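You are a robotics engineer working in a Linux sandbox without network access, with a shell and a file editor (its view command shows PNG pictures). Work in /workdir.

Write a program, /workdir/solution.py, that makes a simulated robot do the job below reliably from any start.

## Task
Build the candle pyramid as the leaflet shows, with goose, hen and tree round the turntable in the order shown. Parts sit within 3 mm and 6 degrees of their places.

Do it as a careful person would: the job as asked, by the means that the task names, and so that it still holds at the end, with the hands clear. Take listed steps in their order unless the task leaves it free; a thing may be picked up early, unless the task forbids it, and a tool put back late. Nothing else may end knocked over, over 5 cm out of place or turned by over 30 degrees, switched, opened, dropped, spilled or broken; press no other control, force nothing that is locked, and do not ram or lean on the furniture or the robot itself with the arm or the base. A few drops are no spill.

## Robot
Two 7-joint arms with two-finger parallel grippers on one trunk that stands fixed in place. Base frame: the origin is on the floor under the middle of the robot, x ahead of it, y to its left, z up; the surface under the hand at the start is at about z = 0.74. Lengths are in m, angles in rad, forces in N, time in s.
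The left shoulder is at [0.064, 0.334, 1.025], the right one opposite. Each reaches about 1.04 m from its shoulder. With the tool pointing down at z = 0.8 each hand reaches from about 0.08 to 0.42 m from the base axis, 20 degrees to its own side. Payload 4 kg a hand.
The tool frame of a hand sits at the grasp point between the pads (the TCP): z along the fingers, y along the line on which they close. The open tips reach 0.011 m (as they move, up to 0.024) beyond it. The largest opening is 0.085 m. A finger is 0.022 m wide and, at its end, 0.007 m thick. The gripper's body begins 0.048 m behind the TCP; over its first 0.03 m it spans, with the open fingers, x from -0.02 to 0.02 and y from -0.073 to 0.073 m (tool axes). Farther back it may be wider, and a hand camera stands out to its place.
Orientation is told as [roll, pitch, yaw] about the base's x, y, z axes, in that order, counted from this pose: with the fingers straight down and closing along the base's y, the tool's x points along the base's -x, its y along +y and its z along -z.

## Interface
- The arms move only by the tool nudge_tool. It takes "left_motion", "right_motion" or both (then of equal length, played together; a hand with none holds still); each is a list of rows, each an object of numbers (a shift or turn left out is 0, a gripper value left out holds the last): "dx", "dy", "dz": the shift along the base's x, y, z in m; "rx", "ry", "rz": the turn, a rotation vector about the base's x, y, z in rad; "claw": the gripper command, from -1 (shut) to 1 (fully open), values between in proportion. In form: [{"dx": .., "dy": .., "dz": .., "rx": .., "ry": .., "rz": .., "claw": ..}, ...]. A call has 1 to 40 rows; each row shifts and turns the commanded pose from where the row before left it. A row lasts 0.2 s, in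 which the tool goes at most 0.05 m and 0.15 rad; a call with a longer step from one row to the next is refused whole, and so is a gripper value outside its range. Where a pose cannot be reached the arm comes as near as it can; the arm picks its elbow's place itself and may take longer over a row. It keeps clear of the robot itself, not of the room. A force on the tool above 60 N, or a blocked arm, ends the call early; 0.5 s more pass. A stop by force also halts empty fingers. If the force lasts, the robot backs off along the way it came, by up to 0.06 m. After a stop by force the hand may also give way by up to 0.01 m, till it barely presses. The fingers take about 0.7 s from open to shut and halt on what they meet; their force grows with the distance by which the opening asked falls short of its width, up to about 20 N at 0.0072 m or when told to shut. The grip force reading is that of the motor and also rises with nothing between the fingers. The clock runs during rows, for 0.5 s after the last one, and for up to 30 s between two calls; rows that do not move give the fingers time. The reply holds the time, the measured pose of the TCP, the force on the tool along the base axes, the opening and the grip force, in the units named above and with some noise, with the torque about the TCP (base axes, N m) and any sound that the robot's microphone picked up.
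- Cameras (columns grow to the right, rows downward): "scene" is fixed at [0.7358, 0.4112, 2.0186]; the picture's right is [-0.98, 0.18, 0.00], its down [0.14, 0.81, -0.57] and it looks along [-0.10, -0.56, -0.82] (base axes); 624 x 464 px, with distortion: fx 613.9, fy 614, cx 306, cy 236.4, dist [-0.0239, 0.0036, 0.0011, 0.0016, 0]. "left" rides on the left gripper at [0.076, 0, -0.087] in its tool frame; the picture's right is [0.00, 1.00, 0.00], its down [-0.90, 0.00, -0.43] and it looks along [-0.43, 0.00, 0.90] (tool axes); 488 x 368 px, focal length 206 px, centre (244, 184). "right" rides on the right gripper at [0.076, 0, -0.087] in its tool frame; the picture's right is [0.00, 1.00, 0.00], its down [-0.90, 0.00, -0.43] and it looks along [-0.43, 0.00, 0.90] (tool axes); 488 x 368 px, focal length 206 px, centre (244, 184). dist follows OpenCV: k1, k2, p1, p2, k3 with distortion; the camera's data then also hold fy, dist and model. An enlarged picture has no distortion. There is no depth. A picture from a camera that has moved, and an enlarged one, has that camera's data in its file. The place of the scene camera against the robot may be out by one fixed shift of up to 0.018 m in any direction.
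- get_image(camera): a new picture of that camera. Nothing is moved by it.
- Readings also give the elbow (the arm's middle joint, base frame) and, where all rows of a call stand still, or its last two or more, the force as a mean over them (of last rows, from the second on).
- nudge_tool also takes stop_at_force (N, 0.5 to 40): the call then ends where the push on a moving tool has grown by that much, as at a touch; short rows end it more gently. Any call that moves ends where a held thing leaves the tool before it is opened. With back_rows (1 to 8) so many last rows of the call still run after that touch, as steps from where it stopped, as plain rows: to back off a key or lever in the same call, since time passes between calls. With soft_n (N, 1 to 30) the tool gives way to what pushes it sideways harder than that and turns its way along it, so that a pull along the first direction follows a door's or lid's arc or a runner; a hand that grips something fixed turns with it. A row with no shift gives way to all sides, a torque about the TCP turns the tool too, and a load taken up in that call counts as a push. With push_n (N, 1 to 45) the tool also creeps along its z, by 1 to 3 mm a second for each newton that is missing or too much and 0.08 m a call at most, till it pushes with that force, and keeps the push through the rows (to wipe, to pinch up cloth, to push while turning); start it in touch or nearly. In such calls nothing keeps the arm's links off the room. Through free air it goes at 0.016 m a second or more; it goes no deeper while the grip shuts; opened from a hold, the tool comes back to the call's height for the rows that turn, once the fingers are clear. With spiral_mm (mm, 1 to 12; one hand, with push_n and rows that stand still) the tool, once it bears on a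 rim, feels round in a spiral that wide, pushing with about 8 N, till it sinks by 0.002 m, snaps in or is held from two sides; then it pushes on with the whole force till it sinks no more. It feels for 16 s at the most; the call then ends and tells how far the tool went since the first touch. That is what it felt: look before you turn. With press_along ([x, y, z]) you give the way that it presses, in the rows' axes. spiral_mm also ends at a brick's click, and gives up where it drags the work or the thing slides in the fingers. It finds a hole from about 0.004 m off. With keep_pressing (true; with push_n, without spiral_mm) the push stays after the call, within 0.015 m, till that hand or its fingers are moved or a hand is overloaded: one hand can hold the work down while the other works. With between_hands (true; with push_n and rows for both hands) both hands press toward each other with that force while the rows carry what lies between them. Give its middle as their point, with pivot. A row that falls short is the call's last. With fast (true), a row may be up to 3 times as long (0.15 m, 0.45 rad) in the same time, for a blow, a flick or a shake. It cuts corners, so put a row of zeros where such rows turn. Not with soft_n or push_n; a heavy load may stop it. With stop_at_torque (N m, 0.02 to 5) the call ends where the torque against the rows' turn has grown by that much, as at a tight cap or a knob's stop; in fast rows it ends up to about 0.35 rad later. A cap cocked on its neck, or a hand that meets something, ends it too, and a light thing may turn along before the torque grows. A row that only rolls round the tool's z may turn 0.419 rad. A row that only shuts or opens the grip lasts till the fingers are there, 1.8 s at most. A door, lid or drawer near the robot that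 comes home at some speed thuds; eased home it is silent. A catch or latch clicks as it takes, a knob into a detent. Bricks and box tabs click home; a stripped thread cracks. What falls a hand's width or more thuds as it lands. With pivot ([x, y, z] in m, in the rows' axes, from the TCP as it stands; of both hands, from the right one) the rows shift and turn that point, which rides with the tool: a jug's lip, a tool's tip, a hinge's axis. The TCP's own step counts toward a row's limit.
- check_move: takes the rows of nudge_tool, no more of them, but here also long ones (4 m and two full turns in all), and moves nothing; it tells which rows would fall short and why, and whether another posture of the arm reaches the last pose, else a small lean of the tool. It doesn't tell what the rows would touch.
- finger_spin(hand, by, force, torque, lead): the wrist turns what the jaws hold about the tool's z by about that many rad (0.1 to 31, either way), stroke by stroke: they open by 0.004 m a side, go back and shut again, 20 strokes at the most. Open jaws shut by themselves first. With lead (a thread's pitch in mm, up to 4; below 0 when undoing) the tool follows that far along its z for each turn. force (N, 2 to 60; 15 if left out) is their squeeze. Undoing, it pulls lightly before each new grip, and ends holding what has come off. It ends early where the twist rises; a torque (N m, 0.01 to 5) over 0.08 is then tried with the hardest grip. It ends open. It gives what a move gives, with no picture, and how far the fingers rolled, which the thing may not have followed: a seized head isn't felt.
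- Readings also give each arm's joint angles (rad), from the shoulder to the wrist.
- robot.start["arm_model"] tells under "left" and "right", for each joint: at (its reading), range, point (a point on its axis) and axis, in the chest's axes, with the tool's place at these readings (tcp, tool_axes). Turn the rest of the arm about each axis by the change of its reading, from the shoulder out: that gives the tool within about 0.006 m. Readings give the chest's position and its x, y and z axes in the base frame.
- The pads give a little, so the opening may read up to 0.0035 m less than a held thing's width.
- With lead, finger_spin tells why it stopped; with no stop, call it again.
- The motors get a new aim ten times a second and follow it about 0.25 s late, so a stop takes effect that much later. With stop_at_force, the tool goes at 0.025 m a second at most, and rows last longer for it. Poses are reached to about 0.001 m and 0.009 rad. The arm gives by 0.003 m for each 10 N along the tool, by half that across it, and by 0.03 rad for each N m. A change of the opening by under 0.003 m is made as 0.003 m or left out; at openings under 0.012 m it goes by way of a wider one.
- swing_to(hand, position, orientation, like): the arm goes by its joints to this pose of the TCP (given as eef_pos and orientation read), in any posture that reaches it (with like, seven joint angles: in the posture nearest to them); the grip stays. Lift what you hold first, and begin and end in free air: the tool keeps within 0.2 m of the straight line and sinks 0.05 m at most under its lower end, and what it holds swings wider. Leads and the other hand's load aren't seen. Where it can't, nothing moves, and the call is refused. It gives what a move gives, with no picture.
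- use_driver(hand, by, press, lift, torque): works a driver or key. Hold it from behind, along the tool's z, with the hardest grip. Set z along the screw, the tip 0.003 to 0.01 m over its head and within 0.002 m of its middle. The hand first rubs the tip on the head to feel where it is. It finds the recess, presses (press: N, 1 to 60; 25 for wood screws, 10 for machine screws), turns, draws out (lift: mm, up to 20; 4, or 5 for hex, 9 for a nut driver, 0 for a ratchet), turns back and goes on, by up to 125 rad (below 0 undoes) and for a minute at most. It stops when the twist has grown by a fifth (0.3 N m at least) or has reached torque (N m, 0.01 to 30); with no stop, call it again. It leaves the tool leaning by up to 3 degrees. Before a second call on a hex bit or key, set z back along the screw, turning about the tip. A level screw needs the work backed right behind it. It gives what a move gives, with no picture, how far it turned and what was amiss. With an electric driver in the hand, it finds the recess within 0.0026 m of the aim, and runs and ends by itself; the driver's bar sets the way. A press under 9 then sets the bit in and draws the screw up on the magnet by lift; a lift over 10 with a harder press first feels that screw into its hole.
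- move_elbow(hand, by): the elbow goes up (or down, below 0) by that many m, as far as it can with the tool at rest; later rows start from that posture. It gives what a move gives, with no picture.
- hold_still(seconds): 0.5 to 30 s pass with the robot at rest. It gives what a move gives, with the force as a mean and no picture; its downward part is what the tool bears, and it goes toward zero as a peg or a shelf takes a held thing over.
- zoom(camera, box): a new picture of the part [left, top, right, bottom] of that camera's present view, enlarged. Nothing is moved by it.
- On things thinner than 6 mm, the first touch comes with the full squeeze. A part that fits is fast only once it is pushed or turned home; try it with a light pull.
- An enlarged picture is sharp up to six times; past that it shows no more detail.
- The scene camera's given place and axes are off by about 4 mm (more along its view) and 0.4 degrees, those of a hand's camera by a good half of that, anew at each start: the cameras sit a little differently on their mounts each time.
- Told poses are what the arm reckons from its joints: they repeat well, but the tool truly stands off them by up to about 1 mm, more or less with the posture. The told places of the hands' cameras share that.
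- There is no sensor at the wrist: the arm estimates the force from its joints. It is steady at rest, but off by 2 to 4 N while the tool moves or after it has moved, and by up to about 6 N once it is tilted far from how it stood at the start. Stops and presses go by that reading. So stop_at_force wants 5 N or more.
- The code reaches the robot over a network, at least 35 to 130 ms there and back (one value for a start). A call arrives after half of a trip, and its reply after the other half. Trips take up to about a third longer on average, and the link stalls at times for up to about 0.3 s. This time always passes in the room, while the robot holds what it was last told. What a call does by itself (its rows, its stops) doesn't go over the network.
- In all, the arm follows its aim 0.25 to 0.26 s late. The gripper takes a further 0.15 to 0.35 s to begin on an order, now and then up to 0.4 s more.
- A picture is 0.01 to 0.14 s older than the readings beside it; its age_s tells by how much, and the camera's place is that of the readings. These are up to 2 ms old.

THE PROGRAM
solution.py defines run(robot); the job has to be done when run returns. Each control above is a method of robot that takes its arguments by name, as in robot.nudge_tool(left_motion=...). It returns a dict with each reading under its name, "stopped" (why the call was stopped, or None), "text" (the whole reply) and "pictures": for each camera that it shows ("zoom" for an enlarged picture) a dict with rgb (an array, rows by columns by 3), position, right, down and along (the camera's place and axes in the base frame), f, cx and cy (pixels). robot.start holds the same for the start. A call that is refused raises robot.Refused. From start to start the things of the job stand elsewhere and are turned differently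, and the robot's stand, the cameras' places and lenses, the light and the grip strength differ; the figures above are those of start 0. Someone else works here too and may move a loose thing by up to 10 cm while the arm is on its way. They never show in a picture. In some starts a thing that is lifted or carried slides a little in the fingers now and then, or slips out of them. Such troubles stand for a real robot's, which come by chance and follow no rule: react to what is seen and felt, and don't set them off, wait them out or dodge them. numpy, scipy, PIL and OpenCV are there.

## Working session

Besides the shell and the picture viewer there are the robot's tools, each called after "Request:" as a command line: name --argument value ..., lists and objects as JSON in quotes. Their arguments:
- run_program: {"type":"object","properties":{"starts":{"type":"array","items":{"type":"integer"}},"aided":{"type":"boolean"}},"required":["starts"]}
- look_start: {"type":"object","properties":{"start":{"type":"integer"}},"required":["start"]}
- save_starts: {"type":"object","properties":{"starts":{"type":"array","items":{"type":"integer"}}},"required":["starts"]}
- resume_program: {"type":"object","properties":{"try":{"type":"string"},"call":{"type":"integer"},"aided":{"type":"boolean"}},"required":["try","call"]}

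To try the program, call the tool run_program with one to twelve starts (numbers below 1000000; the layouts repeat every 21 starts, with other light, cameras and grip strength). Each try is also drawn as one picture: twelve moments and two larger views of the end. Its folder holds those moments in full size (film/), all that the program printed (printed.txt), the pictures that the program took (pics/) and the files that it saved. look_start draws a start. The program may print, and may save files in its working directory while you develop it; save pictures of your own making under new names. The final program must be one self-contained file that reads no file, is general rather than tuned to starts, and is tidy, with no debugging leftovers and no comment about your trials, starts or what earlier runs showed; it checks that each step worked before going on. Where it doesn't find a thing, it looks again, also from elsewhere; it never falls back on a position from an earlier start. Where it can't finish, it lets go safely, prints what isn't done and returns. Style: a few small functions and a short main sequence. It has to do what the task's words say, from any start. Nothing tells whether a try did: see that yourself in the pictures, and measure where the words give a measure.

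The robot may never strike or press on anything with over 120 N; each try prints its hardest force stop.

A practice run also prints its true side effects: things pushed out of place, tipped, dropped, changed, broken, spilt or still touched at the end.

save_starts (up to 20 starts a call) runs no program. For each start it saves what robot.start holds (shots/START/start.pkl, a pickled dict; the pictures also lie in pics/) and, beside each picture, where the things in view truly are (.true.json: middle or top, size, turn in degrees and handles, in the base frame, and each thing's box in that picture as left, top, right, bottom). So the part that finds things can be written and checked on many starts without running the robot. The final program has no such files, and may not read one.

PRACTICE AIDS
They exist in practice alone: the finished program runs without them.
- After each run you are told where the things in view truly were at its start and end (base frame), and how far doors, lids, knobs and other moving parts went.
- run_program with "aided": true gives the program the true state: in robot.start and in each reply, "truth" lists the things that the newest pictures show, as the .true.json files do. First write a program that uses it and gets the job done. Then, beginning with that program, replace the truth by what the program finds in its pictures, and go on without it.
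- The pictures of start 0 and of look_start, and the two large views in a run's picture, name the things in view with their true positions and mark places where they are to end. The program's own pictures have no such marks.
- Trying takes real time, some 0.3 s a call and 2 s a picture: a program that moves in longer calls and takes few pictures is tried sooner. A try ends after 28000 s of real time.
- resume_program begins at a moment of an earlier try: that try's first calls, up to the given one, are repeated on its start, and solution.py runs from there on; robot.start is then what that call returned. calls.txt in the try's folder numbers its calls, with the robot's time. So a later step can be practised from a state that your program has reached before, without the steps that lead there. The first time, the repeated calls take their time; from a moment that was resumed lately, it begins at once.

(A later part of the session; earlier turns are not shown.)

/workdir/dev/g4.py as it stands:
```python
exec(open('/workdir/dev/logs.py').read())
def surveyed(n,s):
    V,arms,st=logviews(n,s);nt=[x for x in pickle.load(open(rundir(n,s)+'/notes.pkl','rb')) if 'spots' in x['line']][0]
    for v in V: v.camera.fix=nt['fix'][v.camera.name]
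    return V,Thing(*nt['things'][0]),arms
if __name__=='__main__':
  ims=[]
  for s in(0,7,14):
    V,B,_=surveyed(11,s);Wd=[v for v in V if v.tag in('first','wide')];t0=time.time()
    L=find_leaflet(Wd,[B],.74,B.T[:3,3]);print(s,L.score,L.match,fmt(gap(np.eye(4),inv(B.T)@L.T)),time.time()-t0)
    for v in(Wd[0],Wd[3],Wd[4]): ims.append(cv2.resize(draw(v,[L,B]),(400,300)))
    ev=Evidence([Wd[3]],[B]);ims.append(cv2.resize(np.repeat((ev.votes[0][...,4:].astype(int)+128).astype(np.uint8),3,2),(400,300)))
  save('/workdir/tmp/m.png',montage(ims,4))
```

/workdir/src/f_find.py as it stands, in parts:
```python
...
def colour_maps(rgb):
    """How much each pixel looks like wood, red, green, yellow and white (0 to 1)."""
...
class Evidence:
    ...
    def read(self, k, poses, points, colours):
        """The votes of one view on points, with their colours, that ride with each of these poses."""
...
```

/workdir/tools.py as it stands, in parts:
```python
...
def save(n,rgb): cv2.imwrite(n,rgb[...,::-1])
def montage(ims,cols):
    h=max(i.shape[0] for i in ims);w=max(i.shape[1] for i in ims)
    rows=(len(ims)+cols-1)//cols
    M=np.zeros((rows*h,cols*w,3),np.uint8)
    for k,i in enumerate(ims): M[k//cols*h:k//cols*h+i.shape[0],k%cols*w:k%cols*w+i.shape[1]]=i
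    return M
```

View /workdir/tmp/m.png

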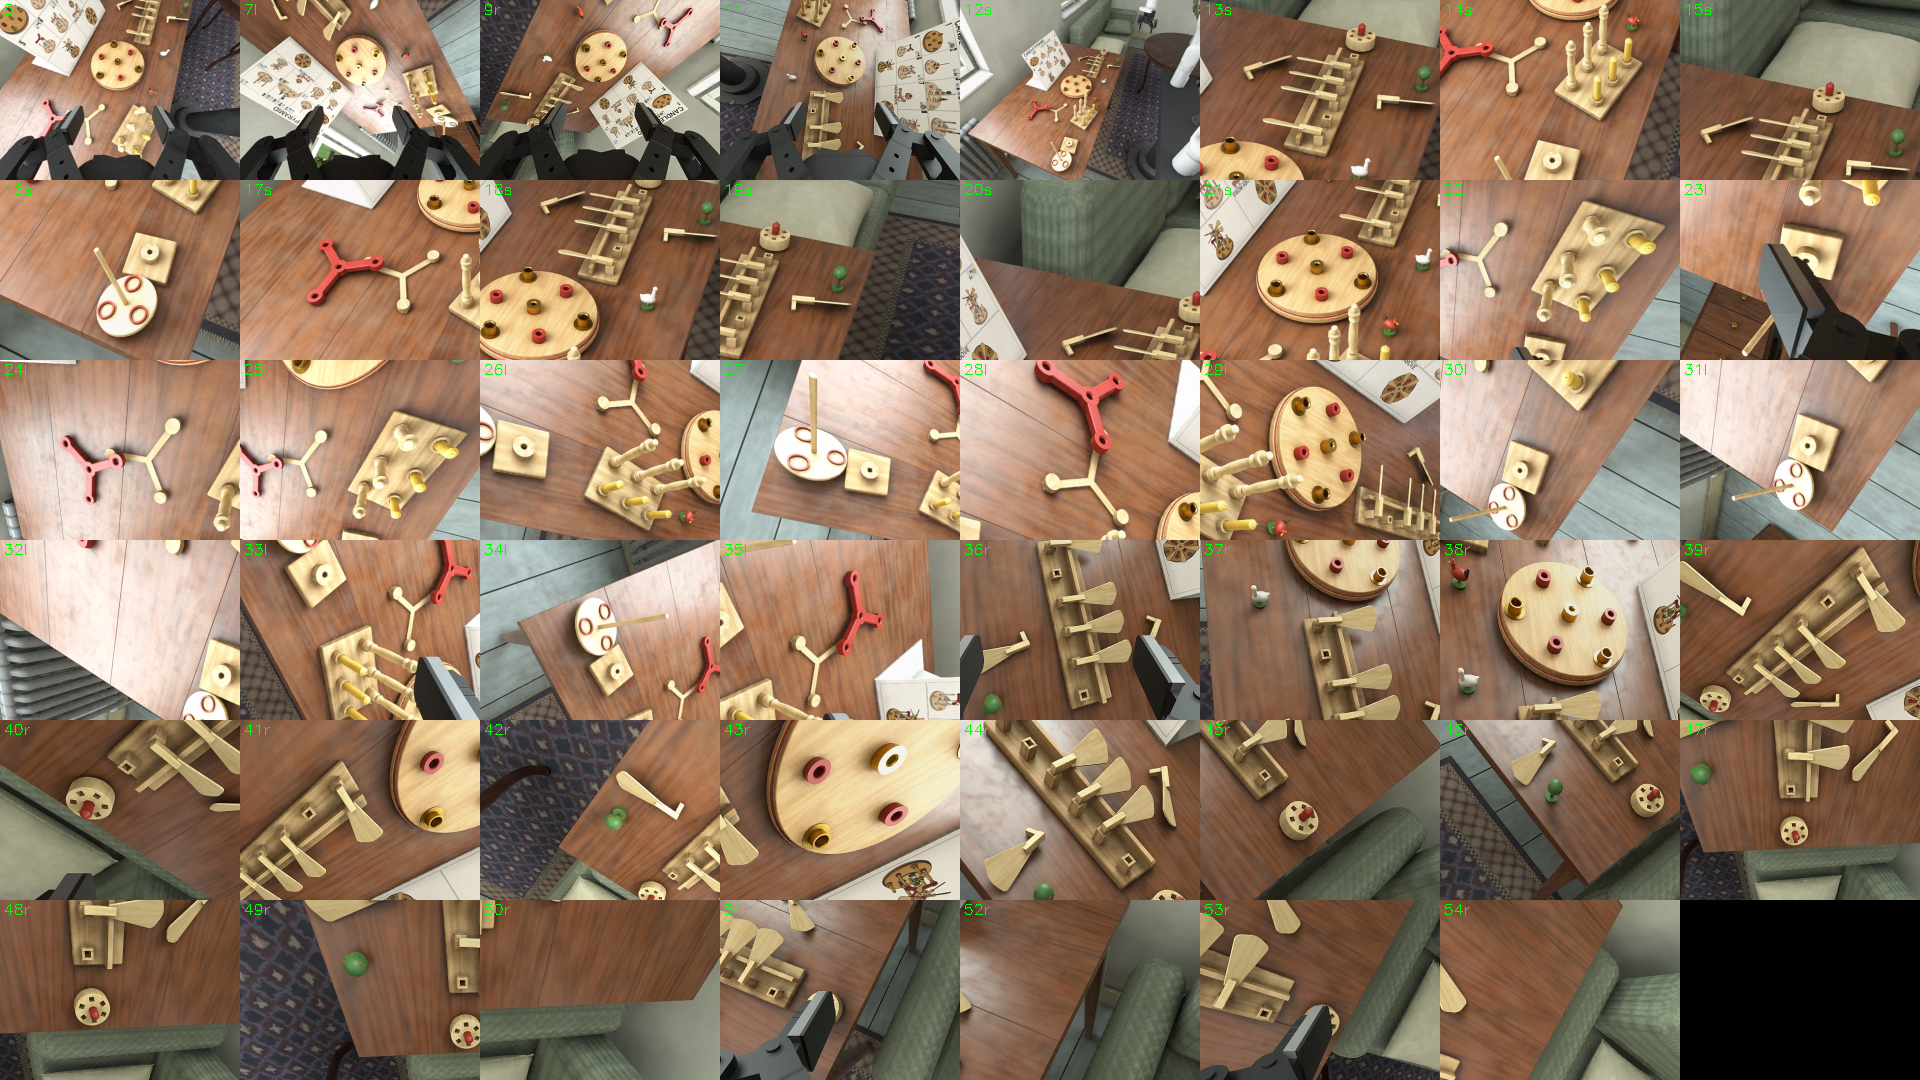

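Request:
run_program --starts '[3,4,6,8,9,10,11,12,15,16,17,18]' --aided true

```text
start 3: the program ran to its end; ended at 115 s after 94 calls; force stops 0; side effects: none; picture: runs/013_start3/film.png
truly, at the start (base frame, m): pyramid base middle [0.704, 0.106, 0.764], turned -94.0 degrees; turned column middle [0.697, 0.4, 0.82], turned -86.0 degrees; pyramid candle middle [0.638, 0.396, 0.791], turned -86.0 degrees; turned column middle [0.702, 0.346, 0.82], turned -86.0 degrees; pyramid candle middle [0.642, 0.341, 0.791], turned -86.0 degrees; turned column middle [0.706, 0.291, 0.82], turned -86.0 degrees; pyramid candle middle [0.646, 0.286, 0.791], turned -86.0 degrees; pyramid turntable middle [0.545, 0.55, 0.821], turned -104.0 degrees; wooden goose middle [0.62, -0.066, 0.765], turned 165.0 degrees; wooden hen middle [0.571, -0.134, 0.759], turned -154.0 degrees; wooden apple tree middle [0.886, -0.438, 0.765], turned -23.0 degrees; pyramid yoke middle [0.856, 0.375, 0.762], turned 148.0 degrees; vane hub middle [0.549, -0.292, 0.767], turned 99.0 degrees; pyramid vane middle [0.751, -0.073, 0.772], turned -1.0 degrees; pyramid vane middle [0.751, -0.128, 0.772], turned -1.0 degrees; pyramid vane middle [0.679, -0.216, 0.76], turned 29.0 degrees
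truly, at the end (base frame, m): pyramid base middle [0.704, 0.106, 0.764], turned -94.0 degrees; turned column middle [0.697, 0.4, 0.82], turned -86.0 degrees; pyramid candle middle [0.638, 0.396, 0.791], turned -86.0 degrees; turned column middle [0.702, 0.346, 0.82], turned -86.0 degrees; pyramid candle middle [0.642, 0.341, 0.791], turned -86.0 degrees; turned column middle [0.706, 0.291, 0.82], turned -86.0 degrees; pyramid candle middle [0.646, 0.286, 0.791], turned -86.0 degrees; pyramid turntable middle [0.545, 0.55, 0.821], turned -104.0 degrees; wooden goose middle [0.62, -0.066, 0.765], turned 165.0 degrees; wooden hen middle [0.571, -0.134, 0.759], turned -154.0 degrees; wooden apple tree middle [0.886, -0.438, 0.765], turned -23.0 degrees; pyramid yoke middle [0.856, 0.375, 0.762], turned 148.0 degrees; vane hub middle [0.549, -0.292, 0.767], turned 99.0 degrees; pyramid vane middle [0.751, -0.073, 0.772], turned -1.0 degrees; pyramid vane middle [0.751, -0.128, 0.772], turned -1.0 degrees; pyramid vane middle [0.679, -0.216, 0.76], turned 29.0 degrees

start 4: the program ran to its end; ended at 84 s after 89 calls; force stops 0; side effects: none; picture: runs/013_start4/film.png
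truly, at the start (base frame, m): pyramid base middle [0.713, 0.113, 0.764], turned -85.0 degrees; turned column middle [0.635, 0.404, 0.82], turned -95.0 degrees; pyramid candle middle [0.575, 0.409, 0.791], turned -95.0 degrees; turned column middle [0.63, 0.349, 0.82], turned -95.0 degrees; pyramid candle middle [0.57, 0.355, 0.791], turned -95.0 degrees; turned column middle [0.624, 0.294, 0.82], turned -95.0 degrees; pyramid candle middle [0.565, 0.3, 0.791], turned -95.0 degrees; pyramid turntable middle [0.81, 0.522, 0.819], turned 168.0 degrees; wooden goose middle [0.551, -0.082, 0.765], turned -29.0 degrees; wooden hen middle [0.852, -0.339, 0.759], turned 58.0 degrees; wooden apple tree middle [0.521, -0.19, 0.765], turned -59.0 degrees; pyramid yoke middle [0.825, 0.366, 0.757], turned 92.0 degrees; vane hub middle [0.607, -0.424, 0.767], turned -56.0 degrees; pyramid vane middle [0.728, -0.065, 0.772], turned 2.0 degrees; pyramid vane middle [0.599, -0.238, 0.751], turned 36.0 degrees; pyramid vane middle [0.773, -0.215, 0.754], turned 26.0 degrees
truly, at the end (base frame, m): pyramid base middle [0.713, 0.113, 0.764], turned -85.0 degrees; turned column middle [0.635, 0.404, 0.82], turned -95.0 degrees; pyramid candle middle [0.575, 0.409, 0.791], turned -95.0 degrees; turned column middle [0.63, 0.349, 0.82], turned -95.0 degrees; pyramid candle middle [0.57, 0.355, 0.791], turned -95.0 degrees; turned column middle [0.624, 0.294, 0.82], turned -95.0 degrees; pyramid candle middle [0.565, 0.3, 0.791], turned -95.0 degrees; pyramid turntable middle [0.81, 0.522, 0.819], turned 168.0 degrees; wooden goose middle [0.551, -0.082, 0.765], turned -29.0 degrees; wooden hen middle [0.852, -0.339, 0.759], turned 58.0 degrees; wooden apple tree middle [0.521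, -0.19, 0.765], turned -59.0 degrees; pyramid yoke middle [0.825, 0.366, 0.757], turned 92.0 degrees; vane hub middle [0.607, -0.424, 0.767], turned -56.0 degrees; pyramid vane middle [0.728, -0.065, 0.772], turned 2.0 degrees; pyramid vane middle [0.599, -0.238, 0.751], turned 36.0 degrees; pyramid vane middle [0.773, -0.215, 0.754], turned 26.0 degrees

start 6: the program ran to its end; ended at 87 s after 86 calls; force stops 0; side effects: none; picture: runs/013_start6/film.png
truly, at the start (base frame, m): pyramid base middle [0.721, 0.105, 0.764], turned -87.0 degrees; turned column middle [0.648, 0.419, 0.82], turned -88.0 degrees; pyramid candle middle [0.588, 0.417, 0.791], turned -88.0 degrees; turned column middle [0.65, 0.364, 0.82], turned -88.0 degrees; pyramid candle middle [0.59, 0.362, 0.791], turned -88.0 degrees; turned column middle [0.652, 0.309, 0.82], turned -88.0 degrees; pyramid candle middle [0.592, 0.307, 0.791], turned -88.0 degrees; pyramid turntable middle [0.69, 0.532, 0.819], turned -59.0 degrees; wooden goose middle [0.585, -0.286, 0.765], turned 97.0 degrees; wooden hen middle [0.546, 0.186, 0.759], turned -140.0 degrees; wooden apple tree middle [0.849, -0.061, 0.765], turned 47.0 degrees; pyramid yoke middle [0.952, 0.358, 0.746], turned -9.0 degrees; vane hub middle [0.548, -0.416, 0.767], turned 4.0 degrees; pyramid vane middle [0.801, -0.251, 0.754], turned -16.0 degrees; pyramid vane middle [0.751, -0.128, 0.772], turned -1.0 degrees; pyramid vane middle [0.751, -0.183, 0.772], turned -1.0 degrees
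truly, at the end (base frame, m): pyramid base middle [0.721, 0.105, 0.764], turned -87.0 degrees; turned column middle [0.648, 0.419, 0.82], turned -88.0 degrees; pyramid candle middle [0.588, 0.417, 0.791], turned -88.0 degrees; turned column middle [0.65, 0.364, 0.82], turned -88.0 degrees; pyramid candle middle [0.59, 0.362, 0.791], turned -88.0 degrees; turned column middle [0.652, 0.309, 0.82], turned -88.0 degrees; pyramid candle middle [0.592, 0.307, 0.791], turned -88.0 degrees; pyramid turntable middle [0.69, 0.532, 0.819], turned -59.0 degrees; wooden goose middle [0.585, -0.286, 0.765], turned 97.0 degrees; wooden hen middle [0.546, 0.186, 0.759], turned -140.0 degrees; wooden apple tree middle [0.849, -0.061, 0.765], turned 47.0 degrees; pyramid yoke middle [0.952, 0.358, 0.746], turned -9.0 degrees; vane hub middle [0.548, -0.416, 0.767], turned 4.0 degrees; pyramid vane middle [0.801, -0.251, 0.754], turned -16.0 degrees; pyramid vane middle [0.751, -0.128, 0.772], turned -1.0 degrees; pyramid vane middle [0.751, -0.183, 0.772], turned -1.0 degrees

start 8: the program ran to its end; ended at 90 s after 93 calls; force stops 0; side effects: none; picture: runs/013_start8/film.png
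truly, at the start (base frame, m): pyramid base middle [0.734, 0.11, 0.764], turned -98.0 degrees; turned column middle [0.609, 0.419, 0.82], turned -78.0 degrees; pyramid candle middle [0.55, 0.407, 0.791], turned -78.0 degrees; turned column middle [0.62, 0.365, 0.82], turned -78.0 degrees; pyramid candle middle [0.561, 0.353, 0.791], turned -78.0 degrees; turned column middle [0.631, 0.311, 0.82], turned -78.0 degrees; pyramid candle middle [0.572, 0.299, 0.791], turned -78.0 degrees; pyramid turntable middle [0.598, 0.603, 0.819], turned 16.0 degrees; wooden goose middle [0.566, 0.18, 0.765], turned 137.0 degrees; wooden hen middle [0.62, -0.157, 0.759], turned -145.0 degrees; wooden apple tree middle [0.558, 0.046, 0.765], turned 48.0 degrees; pyramid yoke middle [0.813, 0.442, 0.746], turned -157.0 degrees; vane hub middle [0.611, -0.337, 0.767], turned -9.0 degrees; pyramid vane middle [0.751, -0.072, 0.772], turned -1.0 degrees; pyramid vane middle [0.751, -0.127, 0.772], turned -1.0 degrees; pyramid vane middle [0.854, -0.231, 0.751], turned -124.0 degrees
truly, at the end (base frame, m): pyramid base middle [0.734, 0.11, 0.764], turned -98.0 degrees; turned column middle [0.609, 0.419, 0.82], turned -78.0 degrees; pyramid candle middle [0.55, 0.407, 0.791], turned -78.0 degrees; turned column middle [0.62, 0.365, 0.82], turned -78.0 degrees; pyramid candle middle [0.561, 0.353, 0.791], turned -78.0 degrees; turned column middle [0.631, 0.311, 0.82], turned -78.0 degrees; pyramid candle middle [0.572, 0.299, 0.791], turned -78.0 degrees; pyramid turntable middle [0.598, 0.603, 0.819], turned 16.0 degrees; wooden goose middle [0.566, 0.18, 0.765], turned 137.0 degrees; wooden hen middle [0.62, -0.157, 0.759], turned -145.0 degrees; wooden apple tree middle [0.558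, 0.046, 0.765], turned 48.0 degrees; pyramid yoke middle [0.813, 0.442, 0.746], turned -157.0 degrees; vane hub middle [0.611, -0.337, 0.767], turned -9.0 degrees; pyramid vane middle [0.751, -0.072, 0.772], turned -1.0 degrees; pyramid vane middle [0.751, -0.127, 0.772], turned -1.0 degrees; pyramid vane middle [0.854, -0.231, 0.751], turned -124.0 degrees

start 9: the program ran to its end; ended at 82 s after 82 calls; force stops 0; side effects: none; picture: runs/013_start9/film.png
truly, at the start (base frame, m): pyramid base middle [0.629, -0.416, 0.764], turned -135.0 degrees; turned column middle [0.744, -0.142, 0.82], turned -139.0 degrees; pyramid candle middle [0.705, -0.096, 0.791], turned -139.0 degrees; turned column middle [0.702, -0.178, 0.82], turned -139.0 degrees; pyramid candle middle [0.663, -0.132, 0.791], turned -139.0 degrees; turned column middle [0.661, -0.214, 0.82], turned -139.0 degrees; pyramid candle middle [0.622, -0.168, 0.791], turned -139.0 degrees; pyramid turntable middle [0.836, 0.041, 0.822], turned 54.0 degrees; wooden goose middle [0.526, -0.306, 0.765], turned 49.0 degrees; wooden hen middle [0.215, -0.651, 0.759], turned -112.0 degrees; wooden apple tree middle [0.253, -0.601, 0.765], turned -70.0 degrees; pyramid yoke middle [0.895, -0.28, 0.749], turned 92.0 degrees; vane hub middle [0.396, -0.37, 0.767], turned -25.0 degrees; pyramid vane middle [0.493, -0.522, 0.772], turned -39.0 degrees; pyramid vane middle [0.554, -0.686, 0.751], turned -136.0 degrees; pyramid vane middle [0.424, -0.608, 0.772], turned -39.0 degrees
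truly, at the end (base frame, m): pyramid base middle [0.629, -0.416, 0.764], turned -135.0 degrees; turned column middle [0.744, -0.142, 0.82], turned -139.0 degrees; pyramid candle middle [0.705, -0.096, 0.791], turned -139.0 degrees; turned column middle [0.702, -0.178, 0.82], turned -139.0 degrees; pyramid candle middle [0.663, -0.132, 0.791], turned -139.0 degrees; turned column middle [0.661, -0.214, 0.82], turned -139.0 degrees; pyramid candle middle [0.622, -0.168, 0.791], turned -139.0 degrees; pyramid turntable middle [0.836, 0.041, 0.822], turned 54.0 degrees; wooden goose middle [0.526, -0.306, 0.765], turned 49.0 degrees; wooden hen middle [0.215, -0.651, 0.759], turned -112.0 degrees; wooden apple tree middle [0.253, -0.601, 0.765], turned -70.0 degrees; pyramid yoke middle [0.895, -0.28, 0.749], turned 92.0 degrees; vane hub middle [0.396, -0.37, 0.767], turned -25.0 degrees; pyramid vane middle [0.493, -0.522, 0.772], turned -39.0 degrees; pyramid vane middle [0.554, -0.686, 0.751], turned -136.0 degrees; pyramid vane middle [0.424, -0.608, 0.772], turned -39.0 degrees

start 10: the program ran to its end; ended at 98 s after 89 calls; force stops 0; side effects: none; picture: runs/013_start10/film.png
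truly, at the start (base frame, m): pyramid base middle [0.727, 0.044, 0.764], turned -92.0 degrees; turned column middle [0.673, 0.325, 0.82], turned -85.0 degrees; pyramid candle middle [0.613, 0.32, 0.791], turned -85.0 degrees; turned column middle [0.677, 0.27, 0.82], turned -85.0 degrees; pyramid candle middle [0.618, 0.265, 0.791], turned -85.0 degrees; turned column middle [0.682, 0.215, 0.82], turned -85.0 degrees; pyramid candle middle [0.622, 0.21, 0.791], turned -85.0 degrees; pyramid turntable middle [0.597, 0.529, 0.821], turned -150.0 degrees; wooden goose middle [0.563, -0.019, 0.765], turned -177.0 degrees; wooden hen middle [0.601, -0.331, 0.759], turned 67.0 degrees; wooden apple tree middle [0.854, -0.293, 0.765], turned -100.0 degrees; pyramid yoke middle [0.904, 0.379, 0.751], turned 48.0 degrees; vane hub middle [0.57, -0.427, 0.767], turned 19.0 degrees; pyramid vane middle [0.749, -0.145, 0.758], turned -20.0 degrees; pyramid vane middle [0.643, -0.236, 0.748], turned -106.0 degrees; pyramid vane middle [0.733, -0.23, 0.772], turned 2.0 degrees
truly, at the end (base frame, m): pyramid base middle [0.727, 0.044, 0.764], turned -92.0 degrees; turned column middle [0.673, 0.325, 0.82], turned -85.0 degrees; pyramid candle middle [0.613, 0.32, 0.791], turned -85.0 degrees; turned column middle [0.677, 0.27, 0.82], turned -85.0 degrees; pyramid candle middle [0.618, 0.265, 0.791], turned -85.0 degrees; turned column middle [0.682, 0.215, 0.82], turned -85.0 degrees; pyramid candle middle [0.622, 0.21, 0.791], turned -85.0 degrees; pyramid turntable middle [0.597, 0.529, 0.821], turned -150.0 degrees; wooden goose middle [0.563, -0.019, 0.765], turned -177.0 degrees; wooden hen middle [0.601, -0.331, 0.759], turned 67.0 degrees; wooden apple tree middle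 [0.854, -0.293, 0.765], turned -100.0 degrees; pyramid yoke middle [0.904, 0.379, 0.751], turned 48.0 degrees; vane hub middle [0.57, -0.427, 0.767], turned 19.0 degrees; pyramid vane middle [0.749, -0.145, 0.758], turned -20.0 degrees; pyramid vane middle [0.643, -0.236, 0.748], turned -106.0 degrees; pyramid vane middle [0.733, -0.23, 0.772], turned 2.0 degrees

start 11: the program ran to its end; ended at 76 s after 72 calls; force stops 0; side effects: none; picture: runs/013_start11/film.png
truly, at the start (base frame, m): pyramid base middle [0.651, -0.438, 0.764], turned -135.0 degrees; turned column middle [0.795, -0.175, 0.82], turned -121.0 degrees; pyramid candle middle [0.744, -0.144, 0.791], turned -121.0 degrees; turned column middle [0.767, -0.223, 0.82], turned -121.0 degrees; pyramid candle middle [0.715, -0.192, 0.791], turned -121.0 degrees; turned column middle [0.738, -0.27, 0.82], turned -121.0 degrees; pyramid candle middle [0.687, -0.239, 0.791], turned -121.0 degrees; pyramid turntable middle [0.96, 0.02, 0.819], turned -146.0 degrees; wooden goose middle [0.501, -0.35, 0.765], turned -13.0 degrees; wooden hen middle [0.571, -0.285, 0.759], turned 146.0 degrees; wooden apple tree middle [0.322, -0.663, 0.765], turned -97.0 degrees; pyramid yoke middle [0.982, -0.473, 0.746], turned 116.0 degrees; vane hub middle [0.333, -0.549, 0.767], turned -153.0 degrees; pyramid vane middle [0.393, -0.427, 0.751], turned 8.0 degrees; pyramid vane middle [0.455, -0.6, 0.759], turned -60.0 degrees; pyramid vane middle [0.308, -0.849, 0.751], turned -60.0 degrees
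truly, at the end (base frame, m): pyramid base middle [0.651, -0.438, 0.764], turned -135.0 degrees; turned column middle [0.795, -0.175, 0.82], turned -121.0 degrees; pyramid candle middle [0.744, -0.144, 0.791], turned -121.0 degrees; turned column middle [0.767, -0.223, 0.82], turned -121.0 degrees; pyramid candle middle [0.715, -0.192, 0.791], turned -121.0 degrees; turned column middle [0.738, -0.27, 0.82], turned -121.0 degrees; pyramid candle middle [0.687, -0.239, 0.791], turned -121.0 degrees; pyramid turntable middle [0.96, 0.02, 0.819], turned -146.0 degrees; wooden goose middle [0.501, -0.35, 0.765], turned -13.0 degrees; wooden hen middle [0.571, -0.285, 0.759], turned 146.0 degrees; wooden apple tree middle [0.322, -0.663, 0.765], turned -97.0 degrees; pyramid yoke middle [0.982, -0.473, 0.746], turned 116.0 degrees; vane hub middle [0.333, -0.549, 0.767], turned -153.0 degrees; pyramid vane middle [0.393, -0.427, 0.751], turned 8.0 degrees; pyramid vane middle [0.455, -0.6, 0.759], turned -60.0 degrees; pyramid vane middle [0.308, -0.849, 0.751], turned -60.0 degrees

start 12: the program ran to its end; ended at 90 s after 88 calls; force stops 0; side effects: none; picture: runs/013_start12/film.png
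truly, at the start (base frame, m): pyramid base middle [0.696, 0.069, 0.764], turned -94.0 degrees; turned column middle [0.681, 0.358, 0.82], turned -86.0 degrees; pyramid candle middle [0.621, 0.354, 0.791], turned -86.0 degrees; turned column middle [0.685, 0.303, 0.82], turned -86.0 degrees; pyramid candle middle [0.625, 0.299, 0.791], turned -86.0 degrees; turned column middle [0.689, 0.248, 0.82], turned -86.0 degrees; pyramid candle middle [0.629, 0.244, 0.791], turned -86.0 degrees; pyramid turntable middle [0.687, 0.549, 0.822], turned 28.0 degrees; wooden goose middle [0.527, 0.044, 0.765], turned 106.0 degrees; wooden hen middle [0.616, -0.349, 0.759], turned -93.0 degrees; wooden apple tree middle [0.57, -0.183, 0.765], turned -12.0 degrees; pyramid yoke middle [0.942, 0.384, 0.746], turned -32.0 degrees; vane hub middle [0.591, -0.423, 0.767], turned 173.0 degrees; pyramid vane middle [0.527, -0.073, 0.751], turned 56.0 degrees; pyramid vane middle [0.751, -0.178, 0.772], turned -1.0 degrees; pyramid vane middle [0.853, -0.169, 0.751], turned 70.0 degrees
truly, at the end (base frame, m): pyramid base middle [0.696, 0.069, 0.764], turned -94.0 degrees; turned column middle [0.681, 0.358, 0.82], turned -86.0 degrees; pyramid candle middle [0.621, 0.354, 0.791], turned -86.0 degrees; turned column middle [0.685, 0.303, 0.82], turned -86.0 degrees; pyramid candle middle [0.625, 0.299, 0.791], turned -86.0 degrees; turned column middle [0.689, 0.248, 0.82], turned -86.0 degrees; pyramid candle middle [0.629, 0.244, 0.791], turned -86.0 degrees; pyramid turntable middle [0.687, 0.549, 0.822], turned 28.0 degrees; wooden goose middle [0.527, 0.044, 0.765], turned 106.0 degrees; wooden hen middle [0.616, -0.349, 0.759], turned -93.0 degrees; wooden apple tree middle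 [0.57, -0.183, 0.765], turned -12.0 degrees; pyramid yoke middle [0.942, 0.384, 0.746], turned -32.0 degrees; vane hub middle [0.591, -0.423, 0.767], turned 173.0 degrees; pyramid vane middle [0.527, -0.073, 0.751], turned 56.0 degrees; pyramid vane middle [0.751, -0.178, 0.772], turned -1.0 degrees; pyramid vane middle [0.853, -0.169, 0.751], turned 70.0 degrees

start 15: the program ran to its end; ended at 92 s after 83 calls; force stops 0; side effects: none; picture: runs/013_start15/film.png
truly, at the start (base frame, m): pyramid base middle [0.704, 0.108, 0.764], turned -82.0 degrees; turned column middle [0.609, 0.418, 0.82], turned -80.0 degrees; pyramid candle middle [0.549, 0.408, 0.791], turned -80.0 degrees; turned column middle [0.618, 0.364, 0.82], turned -80.0 degrees; pyramid candle middle [0.559, 0.353, 0.791], turned -80.0 degrees; turned column middle [0.628, 0.31, 0.82], turned -80.0 degrees; pyramid candle middle [0.569, 0.299, 0.791], turned -80.0 degrees; pyramid turntable middle [0.537, 0.624, 0.819], turned 121.0 degrees; wooden goose middle [0.555, -0.165, 0.765], turned 173.0 degrees; wooden hen middle [0.615, -0.147, 0.759], turned -24.0 degrees; wooden apple tree middle [0.53, -0.267, 0.765], turned -132.0 degrees; pyramid yoke middle [0.799, 0.436, 0.749], turned 166.0 degrees; vane hub middle [0.577, -0.37, 0.767], turned -163.0 degrees; pyramid vane middle [0.879, -0.151, 0.751], turned 82.0 degrees; pyramid vane middle [0.895, 0.023, 0.751], turned -130.0 degrees; pyramid vane middle [0.753, -0.176, 0.772], turned -1.0 degrees
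truly, at the end (base frame, m): pyramid base middle [0.704, 0.108, 0.764], turned -82.0 degrees; turned column middle [0.609, 0.418, 0.82], turned -80.0 degrees; pyramid candle middle [0.549, 0.408, 0.791], turned -80.0 degrees; turned column middle [0.618, 0.364, 0.82], turned -80.0 degrees; pyramid candle middle [0.559, 0.353, 0.791], turned -80.0 degrees; turned column middle [0.628, 0.31, 0.82], turned -80.0 degrees; pyramid candle middle [0.569, 0.299, 0.791], turned -80.0 degrees; pyramid turntable middle [0.537, 0.624, 0.819], turned 121.0 degrees; wooden goose middle [0.555, -0.165, 0.765], turned 173.0 degrees; wooden hen middle [0.615, -0.147, 0.759], turned -24.0 degrees; wooden apple tree middle [0.53, -0.267, 0.765], turned -132.0 degrees; pyramid yoke middle [0.799, 0.436, 0.749], turned 166.0 degrees; vane hub middle [0.577, -0.37, 0.767], turned -163.0 degrees; pyramid vane middle [0.879, -0.151, 0.751], turned 82.0 degrees; pyramid vane middle [0.895, 0.023, 0.751], turned -130.0 degrees; pyramid vane middle [0.753, -0.176, 0.772], turned -1.0 degrees

start 16: the program ran to its end; ended at 93 s after 86 calls; force stops 0; side effects: none; picture: runs/013_start16/film.png
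truly, at the start (base frame, m): pyramid base middle [0.473, 0.721, 0.764], turned -133.0 degrees; turned column middle [0.245, 0.712, 0.82], turned -53.0 degrees; pyramid candle middle [0.197, 0.676, 0.791], turned -53.0 degrees; turned column middle [0.278, 0.668, 0.82], turned -53.0 degrees; pyramid candle middle [0.23, 0.632, 0.791], turned -53.0 degrees; turned column middle [0.311, 0.624, 0.82], turned -53.0 degrees; pyramid candle middle [0.263, 0.588, 0.791], turned -53.0 degrees; pyramid turntable middle [0.049, 0.837, 0.819], turned -18.0 degrees; wooden goose middle [0.435, 0.488, 0.765], turned 69.0 degrees; wooden hen middle [0.651, 0.236, 0.759], turned 132.0 degrees; wooden apple tree middle [0.394, 0.52, 0.765], turned -152.0 degrees; pyramid yoke middle [0.326, 0.917, 0.751], turned 54.0 degrees; vane hub middle [0.705, 0.184, 0.767], turned -95.0 degrees; pyramid vane middle [0.692, 0.612, 0.751], turned -100.0 degrees; pyramid vane middle [0.633, 0.506, 0.772], turned 54.0 degrees; pyramid vane middle [0.651, 0.365, 0.751], turned 106.0 degrees
truly, at the end (base frame, m): pyramid base middle [0.473, 0.721, 0.764], turned -133.0 degrees; turned column middle [0.245, 0.712, 0.82], turned -53.0 degrees; pyramid candle middle [0.197, 0.676, 0.791], turned -53.0 degrees; turned column middle [0.278, 0.668, 0.82], turned -53.0 degrees; pyramid candle middle [0.23, 0.632, 0.791], turned -53.0 degrees; turned column middle [0.311, 0.624, 0.82], turned -53.0 degrees; pyramid candle middle [0.263, 0.588, 0.791], turned -53.0 degrees; pyramid turntable middle [0.049, 0.837, 0.819], turned -18.0 degrees; wooden goose middle [0.435, 0.488, 0.765], turned 69.0 degrees; wooden hen middle [0.651, 0.236, 0.759], turned 132.0 degrees; wooden apple tree middle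 [0.394, 0.52, 0.765], turned -152.0 degrees; pyramid yoke middle [0.326, 0.917, 0.751], turned 54.0 degrees; vane hub middle [0.705, 0.184, 0.767], turned -95.0 degrees; pyramid vane middle [0.692, 0.612, 0.751], turned -100.0 degrees; pyramid vane middle [0.633, 0.506, 0.772], turned 54.0 degrees; pyramid vane middle [0.651, 0.365, 0.751], turned 106.0 degrees

start 17: the program ran to its end; ended at 98 s after 85 calls; force stops 0; side effects: none; picture: runs/013_start17/film.png
truly, at the start (base frame, m): pyramid base middle [0.754, 0.128, 0.764], turned -90.0 degrees; turned column middle [0.668, 0.403, 0.82], turned -95.0 degrees; pyramid candle middle [0.608, 0.408, 0.791], turned -95.0 degrees; turned column middle [0.664, 0.348, 0.82], turned -95.0 degrees; pyramid candle middle [0.604, 0.353, 0.791], turned -95.0 degrees; turned column middle [0.659, 0.294, 0.82], turned -95.0 degrees; pyramid candle middle [0.599, 0.298, 0.791], turned -95.0 degrees; pyramid turntable middle [0.582, 0.625, 0.819], turned -127.0 degrees; wooden goose middle [0.568, -0.09, 0.765], turned 7.0 degrees; wooden hen middle [0.57, -0.199, 0.759], turned 169.0 degrees; wooden apple tree middle [0.549, -0.378, 0.765], turned -14.0 degrees; pyramid yoke middle [0.866, 0.403, 0.759], turned -127.0 degrees; vane hub middle [0.766, -0.43, 0.767], turned -20.0 degrees; pyramid vane middle [0.74, -0.064, 0.772], turned 5.0 degrees; pyramid vane middle [0.746, -0.118, 0.772], turned 5.0 degrees; pyramid vane middle [0.546, 0.021, 0.751], turned 35.0 degrees
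truly, at the end (base frame, m): pyramid base middle [0.754, 0.128, 0.764], turned -90.0 degrees; turned column middle [0.668, 0.403, 0.82], turned -95.0 degrees; pyramid candle middle [0.608, 0.408, 0.791], turned -95.0 degrees; turned column middle [0.664, 0.348, 0.82], turned -95.0 degrees; pyramid candle middle [0.604, 0.353, 0.791], turned -95.0 degrees; turned column middle [0.659, 0.294, 0.82], turned -95.0 degrees; pyramid candle middle [0.599, 0.298, 0.791], turned -95.0 degrees; pyramid turntable middle [0.582, 0.625, 0.819], turned -127.0 degrees; wooden goose middle [0.568, -0.09, 0.765], turned 7.0 degrees; wooden hen middle [0.57, -0.199, 0.759], turned 169.0 degrees; wooden apple tree middle [0.549, -0.378, 0.765], turned -14.0 degrees; pyramid yoke middle [0.866, 0.403, 0.759], turned -127.0 degrees; vane hub middle [0.766, -0.43, 0.767], turned -20.0 degrees; pyramid vane middle [0.74, -0.064, 0.772], turned 5.0 degrees; pyramid vane middle [0.746, -0.118, 0.772], turned 5.0 degrees; pyramid vane middle [0.546, 0.021, 0.751], turned 35.0 degrees

start 18: the program ran to its end; ended at 84 s after 80 calls; force stops 0; side effects: none; picture: runs/013_start18/film.png
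truly, at the start (base frame, m): pyramid base middle [0.704, 0.107, 0.764], turned -86.0 degrees; turned column middle [0.639, 0.392, 0.82], turned -96.0 degrees; pyramid candle middle [0.579, 0.398, 0.791], turned -96.0 degrees; turned column middle [0.633, 0.337, 0.82], turned -96.0 degrees; pyramid candle middle [0.573, 0.343, 0.791], turned -96.0 degrees; turned column middle [0.627, 0.282, 0.82], turned -96.0 degrees; pyramid candle middle [0.568, 0.289, 0.791], turned -96.0 degrees; pyramid turntable middle [0.857, 0.547, 0.819], turned -143.0 degrees; wooden goose middle [0.564, -0.16, 0.765], turned -137.0 degrees; wooden hen middle [0.83, -0.139, 0.759], turned -77.0 degrees; wooden apple tree middle [0.842, -0.248, 0.765], turned 72.0 degrees; pyramid yoke middle [0.994, 0.257, 0.746], turned -173.0 degrees; vane hub middle [0.595, -0.3, 0.767], turned -90.0 degrees; pyramid vane middle [0.732, -0.06, 0.772], turned 5.0 degrees; pyramid vane middle [0.634, -0.186, 0.751], turned 49.0 degrees; pyramid vane middle [0.742, -0.17, 0.772], turned 5.0 degrees
truly, at the end (base frame, m): pyramid base middle [0.704, 0.107, 0.764], turned -86.0 degrees; turned column middle [0.639, 0.392, 0.82], turned -96.0 degrees; pyramid candle middle [0.579, 0.398, 0.791], turned -96.0 degrees; turned column middle [0.633, 0.337, 0.82], turned -96.0 degrees; pyramid candle middle [0.573, 0.343, 0.791], turned -96.0 degrees; turned column middle [0.627, 0.282, 0.82], turned -96.0 degrees; pyramid candle middle [0.568, 0.289, 0.791], turned -96.0 degrees; pyramid turntable middle [0.857, 0.547, 0.819], turned -143.0 degrees; wooden goose middle [0.564, -0.16, 0.765], turned -137.0 degrees; wooden hen middle [0.83, -0.139, 0.759], turned -77.0 degrees; wooden apple tree middle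 [0.842, -0.248, 0.765], turned 72.0 degrees; pyramid yoke middle [0.994, 0.257, 0.746], turned -173.0 degrees; vane hub middle [0.595, -0.3, 0.767], turned -90.0 degrees; pyramid vane middle [0.732, -0.06, 0.772], turned 5.0 degrees; pyramid vane middle [0.634, -0.186, 0.751], turned 49.0 degrees; pyramid vane middle [0.742, -0.17, 0.772], turned 5.0 degrees
```

```bash
cd /workdir; for d in runs/013_*; do echo $d $(grep -c . $d/printed.txt) $(grep -E "base|calib|leaflet|no look|refused" $d/notes.txt | sed -E 's/^[0-9]+ t=[0-9]+ c=[0-9]+ //; s/v4,6.*//; s/\[.*\]//' | tr '\n' ';'); done
cat > dev/col4.py <<'E'
exec(open('/workdir/dev/g4.py').read().split('if __name__')[0])
V,B,_=surveyed(12,13)
ims=[]
for k in (27,30,34,16,52,38,43,45):
    v=V[k];m=colour_maps(v.rgb);ims.append(cv2.resize(v.rgb,(320,240)));ims.append(cv2.resize((np.stack([m[...,0]+m[...,1],m[...,0]*.6+m[...,2]+m[...,3],m[...,4]],-1).clip(0,1)*255).astype(np.uint8),(320,240)))
save('/workdir/tmp/m.png',montage(ims,4))
v=V[27]
for p in [(120,200),(150,170),(180,210),(30,40),(100,100),(300,240)]: print(p,v.rgb[p[1],p[0]])
E
python3 dev/col4.py
```

```text
runs/013_start10 0 base base(0.60) 1.004 ;base base(0.61) 1.189 ;calib base(0.80) ;leaflet leaflet(0.74);
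runs/013_start11 0 base base(0.56) 1.056 ;base base(0.67) 1.346 ;calib base(0.77) ;leaflet leaflet(0.72);
runs/013_start12 0 base base(0.47) 0.9165 ;base base(0.68) 1.403 ;calib base(0.81) ;leaflet leaflet(0.92);
runs/013_start15 0 base base(0.61) 0.9253 ;base base(0.70) 1.302 ;calib base(0.78) ;leaflet leaflet(0.92);
runs/013_start16 0 base base(0.46) 0.8622 ;base base(0.50) 1.126 ;calib base(0.79) ;leaflet leaflet(0.91);
runs/013_start17 0 base base(0.59) 0.9603 ;base base(0.62) 1.328 ;calib base(0.73) ;leaflet leaflet(0.70);
runs/013_start18 0 base base(0.56) 0.9978 ;base base(0.64) 1.258 ;calib base(0.82) ;leaflet leaflet(0.85);
runs/013_start3 0 base base(0.50) 0.6856 ;base base(0.56) 1.209 ;calib base(0.75) ;leaflet leaflet(0.92);
runs/013_start4 0 base base(0.59) 1.002 ;base base(0.72) 1.396 ;calib base(0.81) ;leaflet leaflet(0.90);
runs/013_start6 0 base base(0.70) 1.252 ;base base(0.66) 1.352 ;calib base(0.80) ;leaflet leaflet(0.90);
runs/013_start8 0 base base(0.56) 1.043 ;base base(0.73) 1.451 ;calib base(0.84) ;leaflet leaflet(0.92);
runs/013_start9 0 base base(0.59) 1.089 ;base base(0.53) 1.215 ;calib base(0.80) ;leaflet leaflet(0.94);
(120, 200) [255 255 248]
(150, 170) [250 250 252]
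(180, 210) [255 174 167]
(30, 40) [152 166 162]
(100, 100) [158 170 168]
(300, 240) [255 255 222]
```

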